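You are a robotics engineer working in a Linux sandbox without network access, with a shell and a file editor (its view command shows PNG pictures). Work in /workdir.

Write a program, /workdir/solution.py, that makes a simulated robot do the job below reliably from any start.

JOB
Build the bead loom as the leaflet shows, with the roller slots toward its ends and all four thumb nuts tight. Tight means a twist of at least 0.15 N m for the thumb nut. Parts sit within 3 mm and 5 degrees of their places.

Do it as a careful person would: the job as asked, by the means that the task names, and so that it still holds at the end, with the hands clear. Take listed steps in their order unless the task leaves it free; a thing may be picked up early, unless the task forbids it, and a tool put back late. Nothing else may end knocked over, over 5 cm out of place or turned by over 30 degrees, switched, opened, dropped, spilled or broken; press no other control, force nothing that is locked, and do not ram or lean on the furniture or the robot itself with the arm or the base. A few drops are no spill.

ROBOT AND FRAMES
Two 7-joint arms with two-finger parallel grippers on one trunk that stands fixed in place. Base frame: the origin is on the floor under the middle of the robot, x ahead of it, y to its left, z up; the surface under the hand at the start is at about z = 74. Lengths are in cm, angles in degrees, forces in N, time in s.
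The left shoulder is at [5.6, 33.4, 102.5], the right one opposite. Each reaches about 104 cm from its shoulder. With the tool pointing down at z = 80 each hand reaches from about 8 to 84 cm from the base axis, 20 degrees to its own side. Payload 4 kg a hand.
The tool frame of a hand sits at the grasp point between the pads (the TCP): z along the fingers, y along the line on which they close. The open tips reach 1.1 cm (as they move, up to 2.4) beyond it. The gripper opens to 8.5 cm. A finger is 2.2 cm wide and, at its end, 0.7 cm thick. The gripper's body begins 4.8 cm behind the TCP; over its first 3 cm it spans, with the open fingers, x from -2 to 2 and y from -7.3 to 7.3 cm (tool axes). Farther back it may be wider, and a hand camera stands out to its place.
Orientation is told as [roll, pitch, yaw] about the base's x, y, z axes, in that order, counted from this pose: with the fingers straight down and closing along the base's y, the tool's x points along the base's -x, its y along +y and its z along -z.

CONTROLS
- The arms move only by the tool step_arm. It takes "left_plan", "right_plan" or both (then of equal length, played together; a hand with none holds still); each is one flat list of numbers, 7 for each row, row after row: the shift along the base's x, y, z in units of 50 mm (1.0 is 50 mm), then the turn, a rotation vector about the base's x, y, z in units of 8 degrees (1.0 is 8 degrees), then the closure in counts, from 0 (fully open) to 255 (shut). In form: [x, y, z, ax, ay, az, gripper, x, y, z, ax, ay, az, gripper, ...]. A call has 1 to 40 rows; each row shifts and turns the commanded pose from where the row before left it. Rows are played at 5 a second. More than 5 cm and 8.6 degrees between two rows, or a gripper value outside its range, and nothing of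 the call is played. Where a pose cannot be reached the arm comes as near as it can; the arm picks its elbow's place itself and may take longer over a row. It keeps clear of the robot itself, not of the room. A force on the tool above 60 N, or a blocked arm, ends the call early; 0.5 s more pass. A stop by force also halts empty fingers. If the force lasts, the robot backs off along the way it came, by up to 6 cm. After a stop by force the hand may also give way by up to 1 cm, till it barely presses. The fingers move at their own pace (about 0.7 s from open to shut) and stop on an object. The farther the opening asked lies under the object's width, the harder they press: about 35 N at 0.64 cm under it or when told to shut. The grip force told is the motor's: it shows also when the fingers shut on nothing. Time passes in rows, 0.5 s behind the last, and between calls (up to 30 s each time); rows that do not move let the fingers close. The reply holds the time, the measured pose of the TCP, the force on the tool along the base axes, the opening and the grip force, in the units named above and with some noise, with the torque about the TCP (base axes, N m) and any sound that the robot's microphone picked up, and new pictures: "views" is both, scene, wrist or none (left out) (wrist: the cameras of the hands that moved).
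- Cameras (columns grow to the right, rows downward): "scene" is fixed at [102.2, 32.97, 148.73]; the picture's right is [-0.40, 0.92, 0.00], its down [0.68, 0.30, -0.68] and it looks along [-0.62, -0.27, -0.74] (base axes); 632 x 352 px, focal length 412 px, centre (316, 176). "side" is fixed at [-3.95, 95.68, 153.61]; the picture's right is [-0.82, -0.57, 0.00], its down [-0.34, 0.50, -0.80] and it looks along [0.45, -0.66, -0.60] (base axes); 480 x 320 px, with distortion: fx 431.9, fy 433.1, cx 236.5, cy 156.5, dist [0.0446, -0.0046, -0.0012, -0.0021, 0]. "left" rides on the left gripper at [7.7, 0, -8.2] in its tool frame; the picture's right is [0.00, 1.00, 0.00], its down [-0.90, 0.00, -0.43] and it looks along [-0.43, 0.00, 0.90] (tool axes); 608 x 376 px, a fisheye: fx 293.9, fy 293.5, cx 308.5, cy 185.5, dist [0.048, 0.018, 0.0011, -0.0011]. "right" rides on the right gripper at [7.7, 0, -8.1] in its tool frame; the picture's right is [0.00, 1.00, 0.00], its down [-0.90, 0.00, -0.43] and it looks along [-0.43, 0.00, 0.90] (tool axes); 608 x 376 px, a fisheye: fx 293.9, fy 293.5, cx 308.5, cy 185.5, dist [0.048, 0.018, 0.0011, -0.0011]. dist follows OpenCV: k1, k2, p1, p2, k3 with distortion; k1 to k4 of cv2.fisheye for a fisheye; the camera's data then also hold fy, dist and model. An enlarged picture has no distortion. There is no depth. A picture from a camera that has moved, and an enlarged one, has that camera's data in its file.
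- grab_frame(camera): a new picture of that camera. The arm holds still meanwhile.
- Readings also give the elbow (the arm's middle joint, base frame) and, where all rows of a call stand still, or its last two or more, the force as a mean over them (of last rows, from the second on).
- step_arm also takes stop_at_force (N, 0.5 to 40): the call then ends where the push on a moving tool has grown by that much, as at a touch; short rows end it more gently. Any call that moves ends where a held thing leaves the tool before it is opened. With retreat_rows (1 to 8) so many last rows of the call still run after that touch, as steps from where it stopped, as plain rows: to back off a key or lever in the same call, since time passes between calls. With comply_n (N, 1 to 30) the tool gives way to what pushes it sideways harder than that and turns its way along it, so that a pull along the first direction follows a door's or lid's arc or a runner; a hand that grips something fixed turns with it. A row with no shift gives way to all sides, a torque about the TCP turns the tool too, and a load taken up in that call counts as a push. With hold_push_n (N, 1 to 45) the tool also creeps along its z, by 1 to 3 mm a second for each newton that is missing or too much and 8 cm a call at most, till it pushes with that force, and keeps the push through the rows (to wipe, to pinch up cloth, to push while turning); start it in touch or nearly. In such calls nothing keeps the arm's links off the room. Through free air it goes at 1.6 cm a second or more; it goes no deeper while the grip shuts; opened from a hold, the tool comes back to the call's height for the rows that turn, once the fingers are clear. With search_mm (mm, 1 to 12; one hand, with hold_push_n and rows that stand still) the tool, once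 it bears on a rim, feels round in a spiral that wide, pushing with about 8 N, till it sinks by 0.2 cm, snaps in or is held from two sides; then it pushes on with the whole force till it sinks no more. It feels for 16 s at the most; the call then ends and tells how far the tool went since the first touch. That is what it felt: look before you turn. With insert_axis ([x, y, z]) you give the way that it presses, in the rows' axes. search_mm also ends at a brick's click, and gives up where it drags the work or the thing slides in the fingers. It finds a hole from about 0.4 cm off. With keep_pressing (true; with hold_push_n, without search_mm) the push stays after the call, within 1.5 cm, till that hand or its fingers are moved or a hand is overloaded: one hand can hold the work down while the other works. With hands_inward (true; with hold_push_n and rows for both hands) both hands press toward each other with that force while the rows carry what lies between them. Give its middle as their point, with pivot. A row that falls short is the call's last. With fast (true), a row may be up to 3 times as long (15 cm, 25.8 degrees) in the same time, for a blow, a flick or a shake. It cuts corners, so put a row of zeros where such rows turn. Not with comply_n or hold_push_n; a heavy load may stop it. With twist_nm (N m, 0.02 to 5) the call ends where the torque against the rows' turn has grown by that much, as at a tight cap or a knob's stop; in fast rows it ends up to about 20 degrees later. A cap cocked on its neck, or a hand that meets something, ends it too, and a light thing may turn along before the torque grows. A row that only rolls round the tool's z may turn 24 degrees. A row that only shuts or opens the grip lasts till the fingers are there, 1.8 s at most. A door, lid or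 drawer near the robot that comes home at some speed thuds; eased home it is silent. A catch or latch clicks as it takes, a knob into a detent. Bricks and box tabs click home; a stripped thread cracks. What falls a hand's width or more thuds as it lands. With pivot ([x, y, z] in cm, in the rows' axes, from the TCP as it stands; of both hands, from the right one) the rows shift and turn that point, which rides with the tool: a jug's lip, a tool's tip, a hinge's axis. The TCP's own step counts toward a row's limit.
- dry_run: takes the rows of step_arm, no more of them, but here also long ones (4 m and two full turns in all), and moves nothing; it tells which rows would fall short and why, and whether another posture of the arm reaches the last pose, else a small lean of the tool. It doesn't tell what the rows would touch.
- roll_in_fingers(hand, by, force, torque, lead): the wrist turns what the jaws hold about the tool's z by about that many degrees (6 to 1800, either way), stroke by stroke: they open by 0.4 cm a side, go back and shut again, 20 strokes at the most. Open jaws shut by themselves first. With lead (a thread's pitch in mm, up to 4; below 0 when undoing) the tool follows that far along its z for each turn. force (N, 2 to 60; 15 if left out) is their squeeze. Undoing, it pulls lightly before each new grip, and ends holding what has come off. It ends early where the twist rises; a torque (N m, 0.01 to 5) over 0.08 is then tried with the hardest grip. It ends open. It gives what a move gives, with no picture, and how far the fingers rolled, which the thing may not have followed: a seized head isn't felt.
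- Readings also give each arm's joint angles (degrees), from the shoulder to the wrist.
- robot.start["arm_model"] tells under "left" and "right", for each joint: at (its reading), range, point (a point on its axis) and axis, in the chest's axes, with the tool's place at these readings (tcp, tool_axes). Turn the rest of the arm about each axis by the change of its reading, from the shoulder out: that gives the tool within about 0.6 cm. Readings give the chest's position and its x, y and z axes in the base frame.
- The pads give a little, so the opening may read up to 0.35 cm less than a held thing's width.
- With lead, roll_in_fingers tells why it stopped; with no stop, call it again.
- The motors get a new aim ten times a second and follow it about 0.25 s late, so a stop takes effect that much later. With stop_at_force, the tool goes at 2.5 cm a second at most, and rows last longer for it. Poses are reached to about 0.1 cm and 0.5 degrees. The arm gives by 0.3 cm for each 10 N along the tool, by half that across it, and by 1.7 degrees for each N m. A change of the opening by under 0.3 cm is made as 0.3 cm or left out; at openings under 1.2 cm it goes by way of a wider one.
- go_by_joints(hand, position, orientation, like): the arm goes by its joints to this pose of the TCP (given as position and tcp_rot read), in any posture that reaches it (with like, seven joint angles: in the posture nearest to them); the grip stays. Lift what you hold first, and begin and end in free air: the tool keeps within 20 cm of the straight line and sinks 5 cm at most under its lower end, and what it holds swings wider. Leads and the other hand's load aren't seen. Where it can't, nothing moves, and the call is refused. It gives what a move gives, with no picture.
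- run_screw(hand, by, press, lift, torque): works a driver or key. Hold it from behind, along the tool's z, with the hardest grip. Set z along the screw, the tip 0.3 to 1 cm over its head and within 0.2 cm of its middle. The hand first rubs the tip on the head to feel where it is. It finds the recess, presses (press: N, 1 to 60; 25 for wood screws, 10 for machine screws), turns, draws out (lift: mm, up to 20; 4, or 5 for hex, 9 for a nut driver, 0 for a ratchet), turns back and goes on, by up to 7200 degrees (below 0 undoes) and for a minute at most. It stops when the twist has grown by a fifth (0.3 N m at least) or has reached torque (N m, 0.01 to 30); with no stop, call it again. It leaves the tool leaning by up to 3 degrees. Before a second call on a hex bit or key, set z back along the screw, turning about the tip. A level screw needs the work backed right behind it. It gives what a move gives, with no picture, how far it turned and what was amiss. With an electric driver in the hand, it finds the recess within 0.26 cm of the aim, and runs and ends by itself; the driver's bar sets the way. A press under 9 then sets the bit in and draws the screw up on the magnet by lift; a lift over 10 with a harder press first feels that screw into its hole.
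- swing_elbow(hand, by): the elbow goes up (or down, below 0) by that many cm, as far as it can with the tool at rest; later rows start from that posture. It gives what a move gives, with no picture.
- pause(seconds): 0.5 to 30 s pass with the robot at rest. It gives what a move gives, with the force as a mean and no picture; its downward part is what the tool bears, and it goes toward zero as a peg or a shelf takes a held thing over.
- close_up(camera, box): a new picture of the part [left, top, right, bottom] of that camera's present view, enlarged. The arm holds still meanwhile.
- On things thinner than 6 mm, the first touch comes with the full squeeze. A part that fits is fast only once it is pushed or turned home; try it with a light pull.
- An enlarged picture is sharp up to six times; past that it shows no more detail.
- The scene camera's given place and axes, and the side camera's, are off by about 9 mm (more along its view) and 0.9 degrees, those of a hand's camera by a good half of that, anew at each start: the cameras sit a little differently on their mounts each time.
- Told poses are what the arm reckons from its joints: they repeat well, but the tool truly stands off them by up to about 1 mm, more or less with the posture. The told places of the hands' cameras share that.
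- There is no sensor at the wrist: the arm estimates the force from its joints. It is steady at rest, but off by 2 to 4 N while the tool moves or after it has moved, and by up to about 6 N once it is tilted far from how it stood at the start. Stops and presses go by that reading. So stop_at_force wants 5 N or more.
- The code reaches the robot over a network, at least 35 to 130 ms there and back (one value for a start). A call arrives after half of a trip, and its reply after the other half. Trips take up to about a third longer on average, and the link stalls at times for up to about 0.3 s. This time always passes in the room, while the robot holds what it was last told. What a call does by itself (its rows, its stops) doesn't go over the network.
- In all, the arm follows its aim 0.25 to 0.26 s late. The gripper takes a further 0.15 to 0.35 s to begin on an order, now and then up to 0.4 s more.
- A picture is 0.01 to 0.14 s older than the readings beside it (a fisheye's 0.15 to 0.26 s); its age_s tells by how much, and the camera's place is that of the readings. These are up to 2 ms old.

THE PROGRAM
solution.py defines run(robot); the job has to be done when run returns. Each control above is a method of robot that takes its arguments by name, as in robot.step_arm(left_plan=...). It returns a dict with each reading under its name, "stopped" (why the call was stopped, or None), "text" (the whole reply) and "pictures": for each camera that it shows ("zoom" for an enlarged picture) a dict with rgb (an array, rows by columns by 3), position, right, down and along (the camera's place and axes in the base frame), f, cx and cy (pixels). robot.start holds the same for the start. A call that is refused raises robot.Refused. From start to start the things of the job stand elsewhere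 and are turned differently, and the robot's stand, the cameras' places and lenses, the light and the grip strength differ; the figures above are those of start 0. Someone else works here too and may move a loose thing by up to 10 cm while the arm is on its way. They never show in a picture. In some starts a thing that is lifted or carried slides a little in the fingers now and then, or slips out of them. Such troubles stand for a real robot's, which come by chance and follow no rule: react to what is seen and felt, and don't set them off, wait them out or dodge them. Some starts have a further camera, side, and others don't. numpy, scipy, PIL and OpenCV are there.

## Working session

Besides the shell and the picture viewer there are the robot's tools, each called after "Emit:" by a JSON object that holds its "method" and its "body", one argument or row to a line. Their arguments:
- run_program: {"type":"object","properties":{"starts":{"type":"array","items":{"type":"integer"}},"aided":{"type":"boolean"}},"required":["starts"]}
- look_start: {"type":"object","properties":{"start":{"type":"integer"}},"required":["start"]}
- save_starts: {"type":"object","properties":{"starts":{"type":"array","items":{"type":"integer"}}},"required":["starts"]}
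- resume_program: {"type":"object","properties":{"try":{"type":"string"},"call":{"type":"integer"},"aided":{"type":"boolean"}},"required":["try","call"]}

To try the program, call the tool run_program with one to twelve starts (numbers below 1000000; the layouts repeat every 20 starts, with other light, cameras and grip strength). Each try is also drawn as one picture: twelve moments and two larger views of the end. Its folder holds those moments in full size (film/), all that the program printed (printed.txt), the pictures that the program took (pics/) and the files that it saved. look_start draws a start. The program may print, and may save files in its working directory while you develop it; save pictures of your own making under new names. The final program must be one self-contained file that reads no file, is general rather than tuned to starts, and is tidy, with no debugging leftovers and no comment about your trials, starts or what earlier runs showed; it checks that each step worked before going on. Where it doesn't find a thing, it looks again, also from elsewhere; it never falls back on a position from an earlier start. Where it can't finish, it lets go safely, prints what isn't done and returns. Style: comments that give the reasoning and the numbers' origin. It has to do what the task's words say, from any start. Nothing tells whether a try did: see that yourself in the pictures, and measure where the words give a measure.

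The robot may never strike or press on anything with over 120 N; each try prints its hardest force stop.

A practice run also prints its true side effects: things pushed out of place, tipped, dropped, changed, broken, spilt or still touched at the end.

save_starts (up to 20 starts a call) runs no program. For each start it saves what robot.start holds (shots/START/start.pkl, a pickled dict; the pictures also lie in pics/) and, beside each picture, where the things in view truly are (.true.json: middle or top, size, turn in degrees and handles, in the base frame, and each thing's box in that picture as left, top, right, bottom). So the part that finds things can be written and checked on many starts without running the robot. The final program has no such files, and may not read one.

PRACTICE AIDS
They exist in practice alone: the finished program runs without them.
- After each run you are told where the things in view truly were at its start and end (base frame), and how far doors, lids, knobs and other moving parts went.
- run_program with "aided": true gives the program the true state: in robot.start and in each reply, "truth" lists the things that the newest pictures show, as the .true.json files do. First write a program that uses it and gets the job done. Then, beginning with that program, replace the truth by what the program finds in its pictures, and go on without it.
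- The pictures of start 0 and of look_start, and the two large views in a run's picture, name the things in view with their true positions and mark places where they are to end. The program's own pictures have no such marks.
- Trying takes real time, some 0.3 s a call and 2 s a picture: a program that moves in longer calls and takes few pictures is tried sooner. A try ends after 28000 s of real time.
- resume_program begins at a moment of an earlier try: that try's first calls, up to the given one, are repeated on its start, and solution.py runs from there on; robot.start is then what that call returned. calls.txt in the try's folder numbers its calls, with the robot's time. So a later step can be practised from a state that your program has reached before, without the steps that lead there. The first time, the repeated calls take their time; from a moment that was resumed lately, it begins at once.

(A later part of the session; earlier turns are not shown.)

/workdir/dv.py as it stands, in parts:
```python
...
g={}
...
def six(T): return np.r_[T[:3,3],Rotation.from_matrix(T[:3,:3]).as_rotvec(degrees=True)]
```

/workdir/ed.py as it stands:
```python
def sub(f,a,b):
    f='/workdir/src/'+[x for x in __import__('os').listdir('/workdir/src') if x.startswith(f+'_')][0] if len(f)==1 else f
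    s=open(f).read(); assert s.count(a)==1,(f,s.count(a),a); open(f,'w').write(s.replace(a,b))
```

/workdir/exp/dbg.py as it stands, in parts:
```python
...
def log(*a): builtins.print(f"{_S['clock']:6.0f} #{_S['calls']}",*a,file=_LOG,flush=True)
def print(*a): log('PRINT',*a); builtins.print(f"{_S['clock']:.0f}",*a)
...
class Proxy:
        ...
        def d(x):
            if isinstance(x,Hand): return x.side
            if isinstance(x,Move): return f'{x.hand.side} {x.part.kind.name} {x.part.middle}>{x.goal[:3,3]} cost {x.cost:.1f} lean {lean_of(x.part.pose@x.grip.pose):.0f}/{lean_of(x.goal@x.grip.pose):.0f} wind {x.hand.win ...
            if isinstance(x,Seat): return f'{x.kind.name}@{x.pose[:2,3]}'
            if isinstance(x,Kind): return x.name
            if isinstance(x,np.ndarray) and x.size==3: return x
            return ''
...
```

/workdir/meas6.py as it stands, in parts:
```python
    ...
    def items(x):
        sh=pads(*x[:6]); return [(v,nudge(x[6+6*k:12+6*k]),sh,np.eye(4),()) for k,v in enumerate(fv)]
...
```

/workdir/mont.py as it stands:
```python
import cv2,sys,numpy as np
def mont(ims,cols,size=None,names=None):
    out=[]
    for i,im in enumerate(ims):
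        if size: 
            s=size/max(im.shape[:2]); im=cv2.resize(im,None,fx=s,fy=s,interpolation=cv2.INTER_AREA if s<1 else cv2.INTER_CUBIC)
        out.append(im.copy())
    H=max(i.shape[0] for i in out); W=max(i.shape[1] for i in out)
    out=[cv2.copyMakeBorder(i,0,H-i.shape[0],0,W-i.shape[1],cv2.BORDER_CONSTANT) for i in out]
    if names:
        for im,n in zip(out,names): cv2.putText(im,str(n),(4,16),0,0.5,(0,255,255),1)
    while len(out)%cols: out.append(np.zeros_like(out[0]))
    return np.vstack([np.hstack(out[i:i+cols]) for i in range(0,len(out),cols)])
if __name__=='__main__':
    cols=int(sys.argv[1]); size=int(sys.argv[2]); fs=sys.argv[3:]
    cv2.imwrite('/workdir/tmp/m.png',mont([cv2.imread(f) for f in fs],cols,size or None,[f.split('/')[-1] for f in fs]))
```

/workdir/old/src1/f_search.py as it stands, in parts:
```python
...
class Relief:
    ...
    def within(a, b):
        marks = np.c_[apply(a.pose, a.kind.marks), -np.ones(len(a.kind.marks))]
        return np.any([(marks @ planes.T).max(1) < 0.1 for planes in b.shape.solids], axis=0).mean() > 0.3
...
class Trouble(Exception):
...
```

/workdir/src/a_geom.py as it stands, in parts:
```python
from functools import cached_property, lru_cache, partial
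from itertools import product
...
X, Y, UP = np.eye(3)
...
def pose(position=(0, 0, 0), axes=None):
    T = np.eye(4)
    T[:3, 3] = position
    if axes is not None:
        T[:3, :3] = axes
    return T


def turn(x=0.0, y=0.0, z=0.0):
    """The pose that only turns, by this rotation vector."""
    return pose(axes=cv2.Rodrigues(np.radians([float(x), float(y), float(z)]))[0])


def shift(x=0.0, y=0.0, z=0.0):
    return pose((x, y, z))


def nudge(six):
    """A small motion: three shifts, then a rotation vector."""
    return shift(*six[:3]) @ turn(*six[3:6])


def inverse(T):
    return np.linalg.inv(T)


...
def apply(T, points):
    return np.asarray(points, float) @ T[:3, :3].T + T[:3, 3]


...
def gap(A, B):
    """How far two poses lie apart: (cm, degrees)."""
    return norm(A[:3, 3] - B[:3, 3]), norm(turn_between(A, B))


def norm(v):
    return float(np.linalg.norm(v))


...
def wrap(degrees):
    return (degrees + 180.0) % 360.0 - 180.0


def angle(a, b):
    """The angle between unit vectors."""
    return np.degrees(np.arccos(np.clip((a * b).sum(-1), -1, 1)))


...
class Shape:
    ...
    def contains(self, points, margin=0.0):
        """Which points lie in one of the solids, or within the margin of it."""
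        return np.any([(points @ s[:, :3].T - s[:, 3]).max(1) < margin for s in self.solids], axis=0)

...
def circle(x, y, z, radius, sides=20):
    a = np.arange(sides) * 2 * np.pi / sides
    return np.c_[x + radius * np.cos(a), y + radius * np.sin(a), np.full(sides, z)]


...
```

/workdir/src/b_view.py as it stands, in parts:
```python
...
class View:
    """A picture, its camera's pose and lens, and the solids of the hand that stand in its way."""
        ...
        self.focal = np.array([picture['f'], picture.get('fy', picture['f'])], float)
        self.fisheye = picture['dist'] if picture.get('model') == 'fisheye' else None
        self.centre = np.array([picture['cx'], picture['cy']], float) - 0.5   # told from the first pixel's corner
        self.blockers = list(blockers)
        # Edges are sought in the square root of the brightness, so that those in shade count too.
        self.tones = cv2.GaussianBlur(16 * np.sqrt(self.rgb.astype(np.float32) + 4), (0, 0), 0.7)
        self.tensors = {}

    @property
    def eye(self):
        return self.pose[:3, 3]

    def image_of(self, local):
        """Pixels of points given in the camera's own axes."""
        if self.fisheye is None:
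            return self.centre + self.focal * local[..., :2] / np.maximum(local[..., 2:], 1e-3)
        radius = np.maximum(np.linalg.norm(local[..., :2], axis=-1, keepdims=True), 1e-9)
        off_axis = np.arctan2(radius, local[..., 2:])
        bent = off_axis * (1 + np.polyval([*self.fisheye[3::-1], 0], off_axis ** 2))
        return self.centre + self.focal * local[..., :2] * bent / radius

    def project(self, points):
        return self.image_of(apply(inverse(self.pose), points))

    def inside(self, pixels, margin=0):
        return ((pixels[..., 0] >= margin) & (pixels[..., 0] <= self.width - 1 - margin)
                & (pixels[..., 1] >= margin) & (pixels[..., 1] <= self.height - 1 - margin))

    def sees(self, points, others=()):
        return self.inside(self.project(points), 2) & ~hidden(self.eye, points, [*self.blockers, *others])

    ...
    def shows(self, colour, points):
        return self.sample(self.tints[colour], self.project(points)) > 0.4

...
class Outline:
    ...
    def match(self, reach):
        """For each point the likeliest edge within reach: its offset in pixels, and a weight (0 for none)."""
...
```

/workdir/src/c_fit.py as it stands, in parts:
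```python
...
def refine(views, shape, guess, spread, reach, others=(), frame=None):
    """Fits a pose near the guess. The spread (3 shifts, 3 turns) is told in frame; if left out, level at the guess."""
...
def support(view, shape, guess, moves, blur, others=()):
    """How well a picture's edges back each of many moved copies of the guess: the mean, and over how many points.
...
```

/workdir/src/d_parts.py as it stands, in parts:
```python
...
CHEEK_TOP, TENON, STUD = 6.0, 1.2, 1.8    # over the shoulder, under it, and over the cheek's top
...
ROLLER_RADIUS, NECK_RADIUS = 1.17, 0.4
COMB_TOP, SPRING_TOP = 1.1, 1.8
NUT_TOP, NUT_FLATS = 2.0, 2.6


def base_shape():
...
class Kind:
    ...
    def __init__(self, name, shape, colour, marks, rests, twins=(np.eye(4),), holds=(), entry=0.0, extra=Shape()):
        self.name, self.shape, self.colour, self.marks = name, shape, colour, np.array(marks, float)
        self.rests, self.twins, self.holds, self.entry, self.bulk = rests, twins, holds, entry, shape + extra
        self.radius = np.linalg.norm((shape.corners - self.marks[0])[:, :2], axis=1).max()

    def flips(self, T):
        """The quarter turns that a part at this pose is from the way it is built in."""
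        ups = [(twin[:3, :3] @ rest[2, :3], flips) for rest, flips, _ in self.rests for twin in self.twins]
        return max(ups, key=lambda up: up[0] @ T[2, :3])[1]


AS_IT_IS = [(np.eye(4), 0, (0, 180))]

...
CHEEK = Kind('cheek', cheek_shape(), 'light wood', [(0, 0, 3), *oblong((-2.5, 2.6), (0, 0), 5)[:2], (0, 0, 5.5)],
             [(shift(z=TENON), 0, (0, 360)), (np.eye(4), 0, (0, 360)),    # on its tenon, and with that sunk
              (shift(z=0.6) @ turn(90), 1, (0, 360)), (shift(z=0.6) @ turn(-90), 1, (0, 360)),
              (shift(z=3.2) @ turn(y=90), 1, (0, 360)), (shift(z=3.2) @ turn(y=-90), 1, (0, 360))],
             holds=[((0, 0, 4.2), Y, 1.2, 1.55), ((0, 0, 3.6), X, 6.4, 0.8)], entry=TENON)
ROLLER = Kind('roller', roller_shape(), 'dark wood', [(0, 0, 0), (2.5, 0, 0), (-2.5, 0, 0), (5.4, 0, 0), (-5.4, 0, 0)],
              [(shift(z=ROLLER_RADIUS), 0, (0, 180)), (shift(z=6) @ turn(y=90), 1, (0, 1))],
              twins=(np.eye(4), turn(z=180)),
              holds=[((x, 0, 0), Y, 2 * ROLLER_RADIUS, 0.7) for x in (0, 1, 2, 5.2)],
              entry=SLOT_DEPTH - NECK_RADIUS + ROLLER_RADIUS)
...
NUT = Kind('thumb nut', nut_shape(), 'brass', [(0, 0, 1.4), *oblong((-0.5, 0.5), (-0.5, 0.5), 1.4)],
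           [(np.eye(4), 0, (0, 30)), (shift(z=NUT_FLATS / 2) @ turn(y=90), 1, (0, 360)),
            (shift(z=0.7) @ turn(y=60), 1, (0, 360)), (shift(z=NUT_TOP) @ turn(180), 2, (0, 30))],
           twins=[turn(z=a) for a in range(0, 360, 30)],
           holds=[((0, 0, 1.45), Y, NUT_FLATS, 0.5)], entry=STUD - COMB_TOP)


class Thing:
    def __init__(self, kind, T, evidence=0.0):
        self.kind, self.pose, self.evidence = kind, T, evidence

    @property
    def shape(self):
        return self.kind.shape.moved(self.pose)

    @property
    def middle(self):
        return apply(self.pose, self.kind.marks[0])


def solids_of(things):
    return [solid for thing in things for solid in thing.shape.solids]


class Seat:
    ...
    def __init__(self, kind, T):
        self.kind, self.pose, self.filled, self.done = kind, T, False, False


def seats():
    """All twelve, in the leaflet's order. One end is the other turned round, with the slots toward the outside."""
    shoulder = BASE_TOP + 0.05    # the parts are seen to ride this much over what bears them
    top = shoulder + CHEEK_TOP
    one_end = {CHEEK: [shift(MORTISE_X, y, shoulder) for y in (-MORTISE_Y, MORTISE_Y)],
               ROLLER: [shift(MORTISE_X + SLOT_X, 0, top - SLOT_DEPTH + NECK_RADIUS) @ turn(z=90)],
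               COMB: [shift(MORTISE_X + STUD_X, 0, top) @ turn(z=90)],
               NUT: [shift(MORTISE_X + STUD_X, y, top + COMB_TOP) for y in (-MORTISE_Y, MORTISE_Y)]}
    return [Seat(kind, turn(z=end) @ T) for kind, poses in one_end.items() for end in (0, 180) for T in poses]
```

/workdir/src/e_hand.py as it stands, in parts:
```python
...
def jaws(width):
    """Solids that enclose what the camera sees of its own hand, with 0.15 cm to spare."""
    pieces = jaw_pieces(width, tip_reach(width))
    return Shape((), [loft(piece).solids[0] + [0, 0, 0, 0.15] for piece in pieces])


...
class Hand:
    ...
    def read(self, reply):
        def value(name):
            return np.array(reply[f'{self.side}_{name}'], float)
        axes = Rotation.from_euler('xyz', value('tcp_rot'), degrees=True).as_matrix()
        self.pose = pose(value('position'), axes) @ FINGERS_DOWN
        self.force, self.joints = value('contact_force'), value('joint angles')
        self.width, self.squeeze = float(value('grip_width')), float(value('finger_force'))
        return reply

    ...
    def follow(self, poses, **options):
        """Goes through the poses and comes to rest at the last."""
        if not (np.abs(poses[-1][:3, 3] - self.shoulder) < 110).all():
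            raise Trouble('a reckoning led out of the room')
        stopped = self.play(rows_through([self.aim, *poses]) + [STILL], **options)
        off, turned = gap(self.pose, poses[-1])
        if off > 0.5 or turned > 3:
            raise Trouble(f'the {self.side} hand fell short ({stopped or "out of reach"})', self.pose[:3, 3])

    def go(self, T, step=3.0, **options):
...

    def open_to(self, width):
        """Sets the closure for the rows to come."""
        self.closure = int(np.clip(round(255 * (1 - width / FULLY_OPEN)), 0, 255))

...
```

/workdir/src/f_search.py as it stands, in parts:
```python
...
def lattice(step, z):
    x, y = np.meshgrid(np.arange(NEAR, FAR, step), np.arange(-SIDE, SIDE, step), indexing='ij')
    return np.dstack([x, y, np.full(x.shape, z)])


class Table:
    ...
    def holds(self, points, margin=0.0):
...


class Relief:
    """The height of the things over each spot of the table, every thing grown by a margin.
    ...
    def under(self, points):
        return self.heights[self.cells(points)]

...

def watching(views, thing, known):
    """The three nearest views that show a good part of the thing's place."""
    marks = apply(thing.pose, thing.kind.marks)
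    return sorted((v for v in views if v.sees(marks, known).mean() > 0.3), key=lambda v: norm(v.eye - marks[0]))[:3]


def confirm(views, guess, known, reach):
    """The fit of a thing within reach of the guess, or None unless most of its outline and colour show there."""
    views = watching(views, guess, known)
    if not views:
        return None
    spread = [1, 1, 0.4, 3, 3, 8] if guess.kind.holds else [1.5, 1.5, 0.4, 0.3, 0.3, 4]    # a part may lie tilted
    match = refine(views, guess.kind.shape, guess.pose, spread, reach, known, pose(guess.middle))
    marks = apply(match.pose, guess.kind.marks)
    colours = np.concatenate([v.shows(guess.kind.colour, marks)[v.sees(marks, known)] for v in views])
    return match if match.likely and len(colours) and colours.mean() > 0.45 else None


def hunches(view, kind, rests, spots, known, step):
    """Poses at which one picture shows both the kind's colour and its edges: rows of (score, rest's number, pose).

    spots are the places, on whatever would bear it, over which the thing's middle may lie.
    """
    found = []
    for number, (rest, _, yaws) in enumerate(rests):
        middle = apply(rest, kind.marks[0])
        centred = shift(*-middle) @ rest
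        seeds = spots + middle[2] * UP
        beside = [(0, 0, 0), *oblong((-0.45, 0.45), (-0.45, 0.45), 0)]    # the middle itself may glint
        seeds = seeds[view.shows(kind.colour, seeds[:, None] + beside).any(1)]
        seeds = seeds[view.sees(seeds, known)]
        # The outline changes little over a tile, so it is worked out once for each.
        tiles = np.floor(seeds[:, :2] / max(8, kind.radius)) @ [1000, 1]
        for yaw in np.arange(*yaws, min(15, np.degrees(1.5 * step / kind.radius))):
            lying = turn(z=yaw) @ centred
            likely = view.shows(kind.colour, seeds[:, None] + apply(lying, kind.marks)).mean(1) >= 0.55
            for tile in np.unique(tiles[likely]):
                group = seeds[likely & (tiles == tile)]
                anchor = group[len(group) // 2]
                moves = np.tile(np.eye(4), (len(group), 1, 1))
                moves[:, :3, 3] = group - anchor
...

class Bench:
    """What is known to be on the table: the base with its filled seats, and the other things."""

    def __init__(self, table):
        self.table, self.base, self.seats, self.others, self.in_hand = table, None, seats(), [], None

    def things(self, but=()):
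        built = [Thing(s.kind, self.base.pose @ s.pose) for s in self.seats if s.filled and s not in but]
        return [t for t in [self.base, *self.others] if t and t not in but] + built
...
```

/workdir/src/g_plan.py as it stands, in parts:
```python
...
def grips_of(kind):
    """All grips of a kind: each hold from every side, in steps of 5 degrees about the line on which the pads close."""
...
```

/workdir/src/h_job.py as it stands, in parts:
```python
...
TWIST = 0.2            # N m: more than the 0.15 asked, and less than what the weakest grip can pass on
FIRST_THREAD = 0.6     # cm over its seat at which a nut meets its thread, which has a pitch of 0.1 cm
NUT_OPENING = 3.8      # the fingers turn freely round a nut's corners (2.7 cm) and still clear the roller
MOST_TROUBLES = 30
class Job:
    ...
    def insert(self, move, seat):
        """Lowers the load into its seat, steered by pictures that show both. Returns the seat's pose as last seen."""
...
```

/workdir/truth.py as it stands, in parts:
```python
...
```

```bash
cd /workdir; grep left runs/020_start2/joints.txt | head -60
```

```text
6 left [42, 35, 108] [0, 0, 0] [119, -43, 72, 95, 41, 99, 134] [20, 57, 134]
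7 left [44, 22, 108] [0, 15, 10] [149, -44, 92, 77, 32, 106, 119] [32, 47, 133]
9 left [44, 22, 108] [0, -10, 10] [135, -32, 80, 97, 40, 85, 113] [22, 48, 139]
12 left [45, 9, 91] [0, 0, -10] [168, -52, 102, 97, 52, 76, 114] [38, 39, 129]
14 left [50, 11, 90] [0, 22, 60] [157, -55, 112, 89, 30, 65, 75] [38, 45, 127]
16 left [49, 8, 92] [0, 10, 140] [175, -34, 131, 99, 32, 51, -15] [29, 34, 138]
18 left [54, 15, 91] [0, -15, -130] [167, -46, 136, 78, 17, 72, -79] [35, 38, 132]
20 left [35, 42, 103] [0, 0, 45] [104, -54, 59, 110, 45, 101, 86] [15, 66, 127]
38 left [44, 47, 101] [0, 20, 46] [115, -60, 84, 80, 41, 108, 110] [22, 65, 124]
40 left [44, 21, 101] [0, 20, 8] [152, -58, 85, 82, 40, 106, 111] [38, 49, 125]
42 left [61, 21, 101] [0, 20, 157] [152, -30, 125, 90, 29, 54, -9] [25, 41, 139]
44 left [60, 44, 101] [0, 20, -179] [130, -29, 129, 90, 26, 52, -8] [20, 47, 140]
48 left [48, 37, 88] [0, 0, -88] [146, -31, 144, 106, 23, 50, -106] [25, 44, 139]
49 left [48, 37, 88] [0, 0, -88] [146, -31, 144, 106, 24, 50, -106] [25, 44, 139]
51 left [48, 37, 88] [0, 0, -88] [146, -31, 144, 106, 24, 50, -106] [25, 44, 139]
52 left [48, 37, 81] [0, 0, -88] [148, -39, 146, 110, 32, 41, -114] [29, 45, 135]
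54 left [48, 37, 81] [0, 0, -88] [148, -39, 146, 110, 32, 41, -114] [29, 45, 135]
55 left [48, 37, 81] [0, 0, -88] [148, -39, 146, 110, 32, 41, -114] [29, 45, 135]
56 left [48, 37, 83] [0, 0, -88] [147, -36, 144, 109, 30, 44, -112] [28, 45, 137]
57 left [48, 37, 92] [0, 0, -88] [141, -29, 136, 103, 24, 58, -107] [23, 44, 139]
58 left [56, 20, 92] [0, 0, 90] [156, -58, 99, 85, 58, 85, 33] [39, 46, 125]
59 left [56, 20, 85] [0, 0, 90] [156, -63, 103, 90, 63, 78, 29] [41, 47, 122]
61 left [56, 20, 85] [0, 0, 90] [156, -63, 103, 90, 63, 78, 29] [41, 47, 122]
62 left [56, 20, 83] [0, 0, 90] [157, -65, 105, 92, 65, 76, 28] [41, 47, 121]
64 left [56, 20, 83] [0, 0, 90] [156, -65, 104, 91, 65, 76, 28] [41, 47, 121]
65 left [56, 20, 81] [0, 0, 90] [157, -67, 106, 92, 66, 75, 28] [42, 47, 120]
66 left [56, 20, 81] [0, 0, 90] [157, -67, 106, 92, 66, 75, 28] [42, 47, 120]
67 left [56, 20, 87] [0, 0, 90] [156, -62, 102, 89, 61, 80, 31] [40, 47, 123]
71 left [56, 20, 88] [0, 0, 90] [156, -61, 101, 88, 60, 81, 31] [40, 47, 123]
72 left [54, 37, 88] [0, 0, -88] [146, -39, 138, 96, 30, 57, -111] [28, 46, 136]
73 left [54, 37, 88] [0, 0, -88] [146, -39, 138, 96, 30, 57, -111] [29, 46, 136]
75 left [54, 37, 88] [0, 0, -88] [146, -39, 138, 95, 30, 58, -111] [29, 46, 135]
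76 left [54, 37, 81] [0, 0, -88] [149, -45, 143, 99, 35, 48, -115] [32, 47, 133]
78 left [54, 37, 81] [0, 0, -88] [149, -45, 143, 99, 35, 48, -115] [32, 47, 133]
79 left [54, 37, 81] [0, 0, -88] [149, -45, 143, 99, 35, 48, -115] [32, 47, 133]
80 left [54, 37, 83] [0, 0, -88] [148, -43, 141, 98, 33, 51, -114] [31, 46, 134]
81 left [54, 37, 92] [0, 0, -88] [146, -36, 137, 92, 27, 63, -108] [27, 45, 137]
82 left [48, 20, 92] [0, 0, 90] [150, -55, 93, 102, 56, 81, 22] [36, 49, 127]
83 left [48, 20, 85] [0, 0, 90] [152, -60, 99, 106, 63, 74, 18] [38, 49, 124]
85 left [48, 20, 85] [0, 0, 90] [152, -60, 99, 106, 63, 74, 18] [38, 49, 124]
86 left [48, 20, 83] [0, 0, 90] [153, -62, 101, 108, 66, 72, 16] [39, 49, 123]
88 left [48, 20, 83] [0, 0, 90] [152, -62, 101, 108, 66, 72, 17] [39, 49, 123]
89 left [48, 20, 81] [0, 0, 90] [153, -64, 102, 108, 68, 71, 16] [40, 49, 122]
90 left [48, 20, 81] [0, 0, 90] [153, -64, 102, 108, 68, 71, 16] [40, 49, 122]
91 left [48, 20, 87] [0, 0, 90] [151, -59, 97, 105, 61, 76, 20] [38, 49, 125]
```

```bash
cd /workdir; python3 -c "
import pickle,numpy as np
for i in range(20):
  s=pickle.load(open(f'shots/{i}/start.pkl','rb'))
  print(i,*[np.round(s[k+'_'+q]).astype(int).tolist() for k in ('left','right') for q in ('position','joint angles')])"; grep right runs/020_start2/joints.txt | head -20
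```

```text
0 [45, 30, 108] [-46, 30, -81, 86, 30, 89, 146] [38, -1, 98] [43, 22, -3, 91, 1, 67, 134]
1 [51, 18, 103] [-5, 29, -39, 78, 18, 79, 146] [48, -25, 104] [-32, 33, -72, 86, 32, 84, 140]
2 [42, 35, 108] [119, -43, 72, 95, 41, 99, 134] [45, -7, 104] [21, 24, -18, 78, 7, 79, 141]
3 [50, 22, 99] [-26, 40, -72, 88, 39, 80, 132] [52, -17, 101] [-6, 32, -43, 80, 22, 77, 143]
4 [48, 25, 106] [-7, 19, -26, 82, 8, 81, 161] [45, -9, 108] [16, 22, -23, 76, 8, 84, 142]
5 [49, 23, 103] [-10, 24, -34, 85, 13, 76, 155] [50, -22, 102] [-22, 33, -62, 84, 29, 80, 140]
6 [48, 26, 106] [140, -46, 83, 87, 46, 97, 127] [53, -12, 99] [5, 35, -35, 75, 20, 76, 141]
7 [55, 25, 99] [-22, 39, -57, 80, 32, 78, 144] [42, -18, 108] [-11, 16, -46, 86, 12, 83, 145]
8 [50, 41, 108] [29, 26, 64, 80, -23, 88, -146] [46, -5, 101] [27, 26, -11, 79, 5, 75, 141]
9 [49, 39, 104] [23, 21, 46, 88, -15, 78, -156] [38, -3, 108] [43, 17, 0, 80, 0, 83, 136]
10 [54, 32, 100] [37, 34, 61, 84, -30, 79, -154] [45, -11, 109] [14, 20, -23, 76, 8, 85, 144]
11 [43, 17, 107] [-14, 19, -52, 86, 15, 82, 141] [46, -29, 108] [-42, 31, -80, 84, 30, 90, 144]
12 [50, 21, 103] [-8, 25, -34, 83, 14, 76, 153] [43, -17, 107] [-11, 17, -46, 88, 13, 80, 144]
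13 [49, 23, 105] [-7, 22, -30, 82, 11, 79, 157] [45, -10, 106] [16, 22, -23, 79, 8, 80, 142]
14 [49, 24, 103] [-5, 20, -23, 87, 8, 75, 161] [51, -20, 105] [-13, 29, -49, 77, 22, 83, 145]
15 [49, 23, 105] [-27, 34, -70, 81, 31, 87, 139] [44, -12, 107] [5, 21, -35, 80, 12, 83, 141]
16 [51, 19, 99] [-2, 28, -30, 85, 14, 71, 151] [51, -20, 102] [-14, 31, -52, 82, 24, 79, 142]
17 [49, 24, 107] [-3, 19, -21, 81, 7, 81, 162] [43, -17, 106] [-9, 18, -44, 88, 13, 79, 144]
18 [51, 19, 103] [-8, 28, -41, 79, 18, 79, 147] [48, -25, 100] [-30, 34, -68, 90, 32, 78, 138]
19 [43, 16, 106] [3, 16, -28, 88, 8, 78, 148] [49, -23, 102] [-23, 31, -59, 85, 27, 79, 143]
1 right [45, -7, 108] [0, 0, 0] [21, 23, -19, 73, 7, 86, 141] [21, -28, 141]
2 right [44, -22, 108] [0, 15, -10] [2, 23, -15, 74, -1, 97, 153] [22, -33, 141]
4 right [44, -22, 108] [0, -10, -10] [5, 6, -17, 95, 7, 71, 147] [10, -33, 144]
11 right [35, -42, 103] [0, 0, -45] [-16, 1, 2, 109, 0, 70, 153] [6, -34, 144]
21 right [45, 8, 91] [0, 0, 25] [34, 43, -23, 71, 17, 69, 148] [30, -18, 133]
23 right [50, 7, 90] [0, 22, -45] [24, 51, -17, 61, -9, 73, 103] [36, -20, 129]
25 right [49, 10, 92] [0, 10, -125] [50, 39, 12, 75, -12, 57, 19] [24, -13, 135]
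27 right [56, 4, 91] [0, -15, 145] [39, 54, 26, 49, -33, 89, -53] [33, -12, 127]
29 right [44, -30, 101] [0, 20, -19] [-4, 26, -6, 84, -4, 90, 160] [24, -35, 140]
31 right [44, -4, 101] [0, 20, 13] [25, 40, -16, 61, 2, 99, 154] [30, -22, 135]
33 right [61, -4, 101] [0, 20, -141] [38, 31, 21, 76, -19, 57, 25] [24, -20, 138]
35 right [60, -27, 101] [0, 20, -163] [23, 22, 28, 91, -21, 51, 29] [21, -27, 141]
37 right [35, -42, 103] [0, 0, -45] [-4, 1, 14, 109, 0, 70, 153] [7, -34, 145]
```

```bash
cd /workdir; cat dv.py | head -40; grep camera runs/019_start3/log.txt; ls runs/019_start3/pics | sed -n 1,200p | grep png | tr '\n' ' '; nproc; free -g | head -2
```

```text
import glob,pickle,os,numpy as np,cv2,time
from mont import mont
from truth import truth
g={}
exec(compile(''.join(open(f).read() for f in sorted(glob.glob('/workdir/src/[a-y]_*.py'))),'src','exec'),g)
globals().update({k:v for k,v in g.items() if not k.startswith('__')})
np.set_printoptions(precision=2,suppress=True,linewidth=200)
def views_of(i,run='013'):
    return [View(v['pic'],v['pose']@v['camera'],gripper(v['width']).moved(v['pose']).solids) for v in pickle.load(open(f'/workdir/runs/{run}_start{i}/views.pkl','rb'))]
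def six(T): return np.r_[T[:3,3],Rotation.from_matrix(T[:3,:3]).as_rotvec(degrees=True)]
    34 #19   camera [  7.55   0.03  -8.35 -20.   -19.95  88.53] base [46.62  4.08 74.    0.    0.   89.93]
    56 #28   camera [  7.35   0.3   -8.56 -20.03 -20.35  88.27] base [46.49  3.98 74.    0.    0.   90.01]
000_left.png 000_right.png 000_scene.png 000_side.png 003_right.png 006_right.png 009_left.png 012_left.png 016_zoom.png 019_zoom.png 021_zoom.png 024_zoom.png 028_zoom.png 031_zoom.png 033_zoom.png 036_zoom.png 039_right.png 041_right.png 044_right.png 046_right.png 050_left.png 052_left.png 055_left.png 057_left.png 063_zoom.png 067_zoom.png 076_zoom.png 079_zoom.png 085_zoom.png 092_zoom.png 095_zoom.png 104_zoom.png 112_left.png 114_left.png 122_left.png 124_left.png 131_left.png 133_left.png 140_left.png 143_left.png 150_left.png 152_left.png 159_left.png 161_left.png 2
               total        used        free      shared  buff/cache   available
Mem:               3           0           3           0           0           3
```

```bash
cd /workdir; cat > tmp/sl.py <<'EOF'
import sys; sys.path.insert(0,'/workdir')
from dv import *
import json
def pic(f):
    p=json.load(open(f.replace('.png','.json'))); p['rgb']=cv2.imread(f)[:,:,::-1].copy(); return p
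p=pic('/workdir/runs/019_start3/pics/104_zoom.png'); print({k:v for k,v in p.items() if k!='rgb'},p['rgb'].shape)
cam=pose([7.55,0.03,-8.35],turn(-20,-19.95,88.53)[:3,:3])
v=View(p,cam,jaws(1.2).solids)
# tool frame: nominal load
hold=[g for g in grips_of(CHEEK) if g.opening==2.4 and abs(g.pose[2,2]+1)<1e-3]
def draw(m,name):
    im=v.rgb[:,:,::-1].copy()
    for o in m.outlines:
        W=int(round(max(.05*o.scale,2))); off,w=o.match(W)
        for q,k,ww in zip(o.pixels,off,w): cv2.circle(im,(int(q[0]),int(q[1])),1,(0,255,0) if ww>0 and abs(k)<.65*W else (0,0,255),-1)
    return im
for g_ in hold:
    L=inverse(g_.pose)
    if L[0,0]>0: break
print(six(L))
res=[]
t=time.time()
for x in np.arange(-1.5,1.6,0.5):
  for z in np.arange(0,4,0.5):
    for a in (-10,0,10):
      F=shift(z=1.5); T=F@nudge([x,0,z,0,a,0])@inverse(F)@L
      m=refine([v],CHEEK.shape,T,[0.3,0.05,0.3,0.5,3,0.5],0.3,(),F)
      res.append((m.evidence,m.share,m.count,six(inverse(F)@m.pose@inverse(L)@F),m))
print(time.time()-t)
res.sort(key=lambda r:-r[0])
for r in res[:10]: print(r[:4])
cv2.imwrite('/workdir/tmp/m.png',draw(res[0][4],''))
EOF
python3 tmp/sl.py
```

```text
{'position': [42.63, -14.34, 93.35], 'right': [-1.0, -0.0027, -0.001], 'down': [-0.0028, 0.9014, 0.4332], 'along': [-0.0003, 0.4332, -0.9014], 'f': 510.1, 'cx': 442.5, 'cy': 186.0, 'age_s': 0.218} (608, 608, 3)
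[  0.  -0.   5. 180.   0.   0.]
2.5513041019439697
(66.81310606002808, 0.875354528427124, 178, array([-0.1 , -0.02,  2.89,  0.26,  1.  ,  0.18]))
(66.05402612686157, 0.8731865882873535, 177, array([-0.07, -0.02,  2.85,  0.25,  1.17,  0.15]))
(64.80850106477737, 0.8661497235298157, 177, array([-0.09, -0.02,  2.88,  0.27,  1.23,  0.18]))
(64.69359970092773, 0.8634471893310547, 178, array([-0.08, -0.02,  2.86,  0.26,  1.27,  0.17]))
(64.13652002811432, 0.8603175282478333, 178, array([-0.08, -0.02,  2.86,  0.26,  1.19,  0.17]))
(40.036943554878235, 0.7287825345993042, 175, array([-0.11, -0.02,  2.75,  0.25,  2.59,  0.23]))
(38.33375871181488, 0.7190500497817993, 175, array([-0.05, -0.02,  3.22,  0.21,  4.45,  0.24]))
(35.65993869304657, 0.713532567024231, 167, array([-0.08, -0.02,  3.28,  0.27,  4.63,  0.28]))
(32.84991532564163, 0.6877138018608093, 175, array([-0.06, -0.02,  3.12,  0.24, -0.78,  0.17]))
(30.03105503320694, 0.6798266768455505, 167, array([-0.15, -0.01,  2.52, -0.03, -2.43,  0.07]))
```

View /workdir/tmp/m.png

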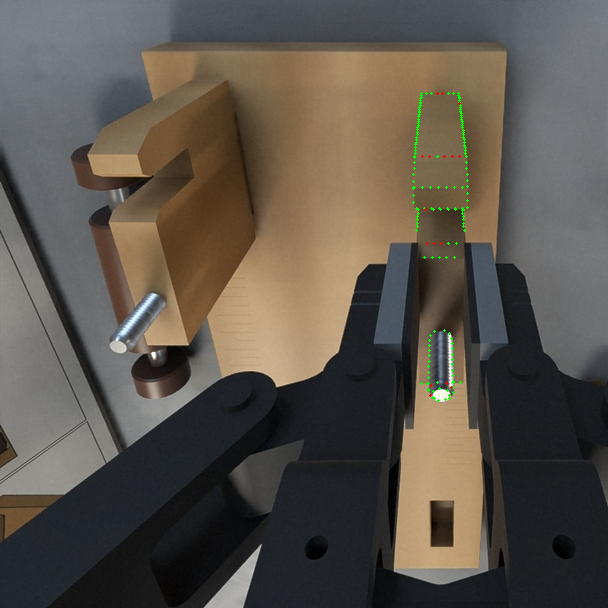

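```bash
cd /workdir; python3 - <<'EOF'
import re,glob,numpy as np
for f in sorted(glob.glob('runs/01[6-9]*/log.txt')):
    kind=None;n=0
    for l in open(f):
        m=re.search(r'(insert|set_down) (\w+) (\w+)',l)
        if m: kind=m[3]; n+=1
        m=re.search(r'see_load \[(.*?)\] sh ([\d.]+)',l)
        if m:
            v=np.array(m[1].split(),float)
            if np.abs(v[:3]).max()>0.13 or np.abs(v[3:]).max()>2.5 and kind!='roller': print(f[5:16],kind,l.strip()[:110])
        if 'left the tool' in l: print(f[5:16],kind,l.strip()[:160])
    print(f,n)
EOF
```

```text
runs/016_start0/log.txt 0
runs/016_start5/log.txt 0
017_start0/ cheek 230 #109    see_load [ 0.17 -0.03 -0.8  -0.1   0.78 -0.18] sh 0.68 n 213 d022
017_start0/ cheek 233 #112    see_load [ 0.07 -0.01 -0.45 -0.2  -1.28 -0.01] sh 0.91 n 221 d024
017_start0/ cheek 270 #135    see_load [ 0.06 -0.   -0.56  0.04 -1.25  0.  ] sh 0.87 n 221 d032
017_start0/ cheek 270 #135    see_load [ 0.06 -0.   -0.56  0.04 -1.25  0.01] sh 0.87 n 221 d033
017_start0/ cheek 385 #203    see_load [ 0.04  0.   -0.57  0.07 -0.63 -0.03] sh 0.89 n 217 d048
017_start0/ cheek 385 #203    see_load [ 0.04  0.   -0.57  0.07 -0.63 -0.03] sh 0.89 n 217 d049
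017_start0/ cheek 457 #248    see_load [ 0.03 -0.   -0.64  0.03 -0.97 -0.08] sh 0.82 n 218 d056
017_start0/ cheek 457 #248    see_load [ 0.03 -0.   -0.64  0.03 -0.96 -0.08] sh 0.82 n 218 d057
017_start0/ cheek 1121 #660    see_load [ 0.06 -0.03 -0.47 -0.31 -2.64 -0.08] sh 0.53 n 220 d128
017_start0/ cheek 1121 #660    see_load [ 0.03 -0.04 -1.45 -0.36 -1.39 -0.13] sh 0.94 n 208 d129
017_start0/ cheek 1192 #704    see_load [ 0.05  0.01 -0.43  0.09 -0.66  0.06] sh 0.89 n 220 d136
017_start0/ cheek 1192 #704    see_load [ 0.05  0.   -0.43  0.09 -0.65  0.05] sh 0.90 n 220 d137
017_start0/ cheek 1266 #750    see_load [ 0.06 -0.   -0.6   0.04 -0.36 -0.01] sh 0.88 n 216 d144
017_start0/ cheek 1266 #750    see_load [ 0.06 -0.   -0.61  0.04 -0.37 -0.02] sh 0.87 n 217 d145
runs/017_start0/log.txt 62
017_start5/ cheek 222 #108    see_load [-0.   -0.01 -0.46 -0.04 -0.84 -0.15] sh 0.95 n 227 d026
runs/017_start5/log.txt 9
runs/018_start0/log.txt 0
runs/018_start3/log.txt 0
runs/018_start5/log.txt 0
runs/018_start9/log.txt 0
019_start0/ thumb 887 #485     step_arm {} ['heard: thud', 'stopped in row 7 (left hand): the held thing left the tool'] [53.29, 21.46, 89.8] [-0.5, -0.5, -0.8] 0.0
019_start0/ thumb 1106 #603     step_arm {} ['stopped in row 5 (left hand): the held thing left the tool'] [69.01, 6.87, 79.78] [-1.1, -0.1, 0.0] 0.0
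runs/019_start0/log.txt 12
runs/019_start1/log.txt 13
019_start2/ comb 448 #248    see_load [-0.04 -0.    0.18 -0.06  0.96  0.02] sh 0.89 n 204 d066
runs/019_start2/log.txt 12
019_start3/ cheek 182 #84    see_load [-0.04  0.    0.42 -0.05 -5.9   0.01] sh 0.41 n 156 d018
019_start3/ cheek 182 #84    see_load [-0.99 -0.    2.93 -0.04 -6.36 -0.  ] sh 0.62 n 96 d019
019_start3/ cheek 182 #84    see_load [-3.32 -0.    2.18  0.01 30.05  0.02] sh 0.50 n 79 d020
019_start3/ cheek 304 #138     step_arm {} ['heard: thud', 'stopped in row 16 (left hand): the held thing left the tool'] [35.03, 42.04, 103.01] [0.3, 0.6, 1.7] 0.0
runs/019_start3/log.txt 9
019_start5/ comb 446 #228    see_load [-0.02 -0.   -0.34 -0.01 -0.84 -0.08] sh 0.87 n 214 d071
019_start5/ thumb 891 #472    see_load [-0.2   0.11 -0.17 -0.06  0.33 -0.05] sh 0.92 n 158 d135
runs/019_start5/log.txt 12
019_start9/ cheek 186 #85    see_load [  1.25  -0.04   0.41   0.15 -30.01   0.01] sh 0.54 n 163 d020
runs/019_start9/log.txt 13
```

```bash
cd /workdir; cp -r src old/src_019; cat > tmp/e3.py <<'EOF'
import sys,re; sys.path.insert(0,'/workdir')
from ed import sub
def between(f,a,b,new):
    import glob
    p=glob.glob(f'/workdir/src/{f}_*.py')[0]; s=open(p).read(); i=s.index(a); j=s.index(b,i) if b else len(s); open(p,'w').write(s[:i]+new+s[j:])

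# ---- parts
sub('d',"""        self.radius = np.linalg.norm((shape.corners - self.marks[0])[:, :2], axis=1).max()
""","""        self.radius = np.linalg.norm((shape.corners - self.marks[0])[:, :2], axis=1).max()

    @cached_property
    def probes(self):
        \"\"\"Points on its corners and along its edges, about 0.7 cm apart: where it can bear on something.\"\"\"
        along = [np.linspace(a, b, int(norm(b - a) / 0.7) + 2) for a, b in self.shape.edges[:, :2]]
        points = np.vstack([self.shape.corners, *along])
        return points[np.unique(np.round(points / 0.7), axis=0, return_index=True)[1]]
""")
sub('d',"""             [(shift(z=TENON), 0, (0, 360)), (np.eye(4), 0, (0, 360)),    # on its tenon, and with that sunk
""","""             [(shift(z=TENON), 0, (0, 360)),
""")
sub('d',"2 * ROLLER_RADIUS, 0.7) for x","2 * ROLLER_RADIUS, 0.95) for x")
sub('d',"holds=[((0, 0, 1.45), Y, NUT_FLATS, 0.5)], entry=STUD - COMB_TOP)","holds=[((0, 0, 1.45), Y, NUT_FLATS, 1.1)], entry=STUD - COMB_TOP - FIRST_THREAD)")
sub('d',"NUT_TOP, NUT_FLATS = 2.0, 2.6\n","NUT_TOP, NUT_FLATS = 2.0, 2.6\nFIRST_THREAD = 0.6                        # over its seat a nut meets its thread, which has a pitch of 0.1 cm\n")
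sub('h',"FIRST_THREAD = 0.6     # cm over its seat at which a nut meets its thread, which has a pitch of 0.1 cm\n","")
sub('d',"""class Thing:
    def __init__(self, kind, T, evidence=0.0):
        self.kind, self.pose, self.evidence = kind, T, evidence
""","""class Thing:
    \"\"\"A thing at a pose. A part that is in doubt has to be inspected from nearby before it is taken.\"\"\"

    def __init__(self, kind, T, in_doubt=False):
        self.kind, self.pose, self.in_doubt = kind, T, in_doubt
""")
sub('d',"""        self.kind, self.pose, self.filled, self.done = kind, T, False, False
""","""        self.kind, self.pose, self.filled, self.done = kind, T, False, False
        self.landing = shift(z=FIRST_THREAD if kind is NUT else 0) @ T    # where the part comes to rest when let down

    def misfit(self, T):
        \"\"\"How far a part at T, told in the base's frame, is from sitting here: (cm, degrees).

        A nut may be anywhere on its thread. A roller may be rolled any way, and lie either way round like a comb.
        \"\"\"
        off = inverse(self.pose) @ T
        beside = norm(off[:3, 3] - UP * np.clip(off[2, 3], 0, self.landing[2, 3] - self.pose[2, 3]))
        if self.kind is NUT:
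            return beside, angle(off[:3, 2], UP)
        if self.kind is ROLLER:
            return beside, min(angle(off[:3, 0], X), angle(off[:3, 0], -X))
        return beside, min(gap(off, twin)[1] for twin in self.kind.twins)
""")

# ---- hand
sub('e',"""        axes = Rotation.from_euler('xyz', value('tcp_rot'), degrees=True).as_matrix()
""","""        self.told = {'position': value('position').tolist(), 'orientation': value('tcp_rot').tolist()}
        axes = Rotation.from_euler('xyz', value('tcp_rot'), degrees=True).as_matrix()
""")
sub('e',"""            raise Trouble(f'the {self.side} hand fell short ({stopped or "out of reach"})', self.pose[:3, 3])
""","""            raise Trouble(f'the {self.side} hand {"met something" if stopped else "fell short"}', self.pose[:3, 3])
""")
sub('e',"""    def open_to(self, width):
""","""    @property
    def tangled(self):
        \"\"\"The shoulder has two postures, a half turn apart in joints 1 and 3. One of them soon meets joint 1's stop.\"\"\"
        return abs(self.joints[0]) > 100

    def untangle(self):
        \"\"\"Changes to the shoulder's other posture if need be. The tool swings, so this is for free air.\"\"\"
        if self.tangled and not self.load:
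            like = [wrap(self.joints[0] + 180), -self.joints[1], wrap(self.joints[2] + 180), *self.joints[3:]]
            with suppress(self.robot.Refused):
                self.read(self.robot.go_by_joints(hand=self.side, like=[float(q) for q in like], **self.told))
            self.aim = self.pose

    def open_to(self, width):
""")
sub('a',"from functools import","from contextlib import suppress\nfrom functools import")

# ---- search
between('f',"def watching(","class Bench:",'''def watching(views, thing, known):
    """The three nearest views that show a good part of the thing's place."""
    marks = apply(thing.pose, thing.kind.marks)
    return sorted((v for v in views if v.sees(marks, known).mean() > 0.3), key=lambda v: norm(v.eye - marks[0]))[:3]


def confirm(views, guess, known, reach):
    """The fit of a thing within reach of the guess, or None unless most of its outline and colour show there."""
    views = watching(views, guess, known)
    if not views:
        return None
    spread = [1, 1, 0.5, 6, 6, 8] if guess.kind.holds else [1.5, 1.5, 0.4, 0.3, 0.3, 4]    # a part may lie tilted
    match = refine(views, guess.kind.shape, guess.pose, spread, reach, known, pose(guess.middle))
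    marks = apply(match.pose, guess.kind.marks)
    colours = np.concatenate([v.shows(guess.kind.colour, marks)[v.sees(marks, known)] for v in views])
    return match if match.likely and len(colours) and colours.mean() > 0.45 else None


def overlap(thing, other):
    """Whether one's marks lie inside the other, which two real things can't."""
    return any(b.shape.contains(apply(a.pose, a.kind.marks), 0.1).mean() > 0.3
               for a, b in ((thing, other), (other, thing)))


UPRIGHT, FALLEN, LEANING = range(3)    # the ways of lying, from the likeliest on


class Hunt:
    """A search for things of one kind among the known things, all over the table or within (point, radius)."""

    def __init__(self, views, kind, table, things, within=None):
        self.views, self.kind, self.things, self.known = views, kind, things, solids_of(things)
        self.step = 0.35 if kind.holds else 0.7
        bearers = things if kind.holds else []
        self.floor, self.props = Relief(table.z, bearers), Relief(table.z, bearers, 0.4)
        spots = lattice(self.step, table.z).reshape(-1, 3)
        spots = spots[table.holds(spots, -3)]
        if within is not None:
            spots = spots[np.linalg.norm(spots[:, :2] - within[0][:2], axis=1) < within[1]]
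        # Each spot is left to the three cameras that were nearest to it, and is dropped unless the kind's colour
        # shows somewhere over it, up to where the thing's middle could be.
        watched = np.array([np.linalg.norm(spots - view.eye, axis=1) for view in views]).argsort(0).argsort(0) < 3
        highest = max(apply(rest, kind.marks[0])[2] for rest, _, _ in kind.rests)
        column = (spots * [1, 1, 0] + self.floor.under(spots)[:, None] * UP)[:, None] + np.arange(0.4, highest + 1, 0.6)[:, None] * UP
        tinted = np.zeros(len(spots), bool)
        for view, mine in zip(views, watched):
            tinted[mine] |= view.shows(kind.colour, column[mine]).any(1)
        self.spots, self.watched = spots[tinted], watched[:, tinted]

    def turns(self, way):
        """The poses in which the kind may lie, with its middle at the origin: a list of yaws for each attitude."""
        kind, apart = self.kind, min(15, np.degrees(1.5 * self.step / self.kind.radius))
        for rest, flips, yaws in kind.rests:
            centred = shift(*-apply(rest, kind.marks[0])) @ rest
            if way == LEANING:
                for tilt, sides in ((14, 6), (28, 10), (42, 12)):
                    for side in np.arange(sides) * 360 / sides:
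                        yield [turn(z=yaw) @ turn(tilt) @ turn(z=side) @ centred for yaw in np.arange(0, 360, 1.5 * apart)]
            elif (flips > 0) == (way == FALLEN):
                yield [turn(z=yaw) @ centred for yaw in np.arange(*yaws, apart)]

    def settle(self, lying, leaning):
        """Lets the thing down over each spot. Returns where its middle comes to rest, and whether it would stay."""
        probes = apply(lying, self.kind.probes) if self.kind.holds else apply(lying, np.zeros((1, 3)))
        points = self.spots[:, None] + probes
        heights = (self.floor.under(points) - probes[:, 2]).max(1)
        stays = np.ones(len(heights), bool)
        if leaning:    # seen from any side, something has to bear it beyond its middle
            touching = heights[:, None] + probes[:, 2] < self.props.under(points) + 0.3
            stays = (touching.astype(np.float32) @ (probes[:, :2] @ circle(0, 0, 0, 1, 8)[:, :2].T > -0.3)).all(1)
        return np.c_[self.spots[:, :2], heights], stays

    def hunches(self, lying, leaning):
        """The places at which the pictures best back the thing lying so, by colour and edges: rows of (score, pose)."""
        kind = self.kind
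        seeds, stays = self.settle(lying, leaning)
        scores = np.zeros(len(seeds))
        tiles = np.floor(seeds / max(8, kind.radius)) @ [10000, 100, 1]
        for view, mine in zip(self.views, self.watched):
            likely = np.flatnonzero(mine & stays)
            likely = likely[view.shows(kind.colour, seeds[likely, None] + apply(lying, kind.marks)).mean(1) >= 0.55]
            likely = likely[view.sees(seeds[likely], self.known)]
            for tile in np.unique(tiles[likely]):    # the outline changes little over a tile
                group = likely[tiles[likely] == tile]
                anchor = seeds[group[len(group) // 2]]
                moves = np.tile(np.eye(4), (len(group), 1, 1))
                moves[:, :3, 3] = seeds[group] - anchor
                means, count = support(view, kind.shape, pose(anchor) @ lying, moves, self.step / 2, self.known)
                scores[group] += means * min(1.0, count / (12 * kind.radius)) ** 0.5    # a scrap of outline fits anywhere
        best = [i for tile in np.unique(tiles[scores > 0]) for i in np.argsort(-scores * (tiles == tile))[:6]]
        return [(scores[i], pose(seeds[i]) @ lying) for i in best if scores[i] > 0]

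    def fits(self, way, tries):
        """Fits from about so many of the best hunches, leaving out those that are like one tried before."""
        if not len(self.spots):
            return []
        guesses = [(score, attitude, T) for attitude, yaws in enumerate(self.turns(way)) for lying in yaws
                   for score, T in self.hunches(lying, way == LEANING)]
        tried = []
        for _, attitude, T in sorted(guesses, key=lambda guess: -guess[0]):
            guess = Thing(self.kind, T)
            alike = [t for a, t in tried if a == attitude and norm(t.middle - guess.middle) < 0.6 * self.kind.radius + 0.5]
            if len(alike) < 3 and not any(norm(t.middle - guess.middle) < 3 * self.step and gap(t.pose, T)[1] < 20
                                          for t in alike):
                tried.append((attitude, guess))
                if len(tried) >= tries:
                    break
        return self.confirmed([guess.pose for _, guess in tried])

    def confirmed(self, poses):
        """The fits near these poses that are likely and that leave the known things their room."""
        fits = filter(None, (confirm(self.views, Thing(self.kind, T), self.known, 2 * self.step) for T in poses))
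        return [fit for fit in fits if not any(overlap(Thing(self.kind, fit.pose), thing) for thing in self.things)]

    def best(self, fits, wanted):
        """Up to wanted things from these fits, the surest first."""
        found = []
        for fit in sorted(fits, key=lambda fit: -fit.evidence):
            thing = Thing(self.kind, fit.pose)
            if len(found) < wanted and not any(overlap(thing, other) for other in found):
                found.append(thing)
        return found


''')
EOF
python3 tmp/e3.py; sed -n '/^class Bench/,$p' src/f_search.py | head -5
```

```text
class Bench:
    """What is known to be on the table: the base with its filled seats, and the other things."""

    def __init__(self, table):
        self.table, self.base, self.seats, self.others, self.in_hand = table, None, seats(), [], None
```

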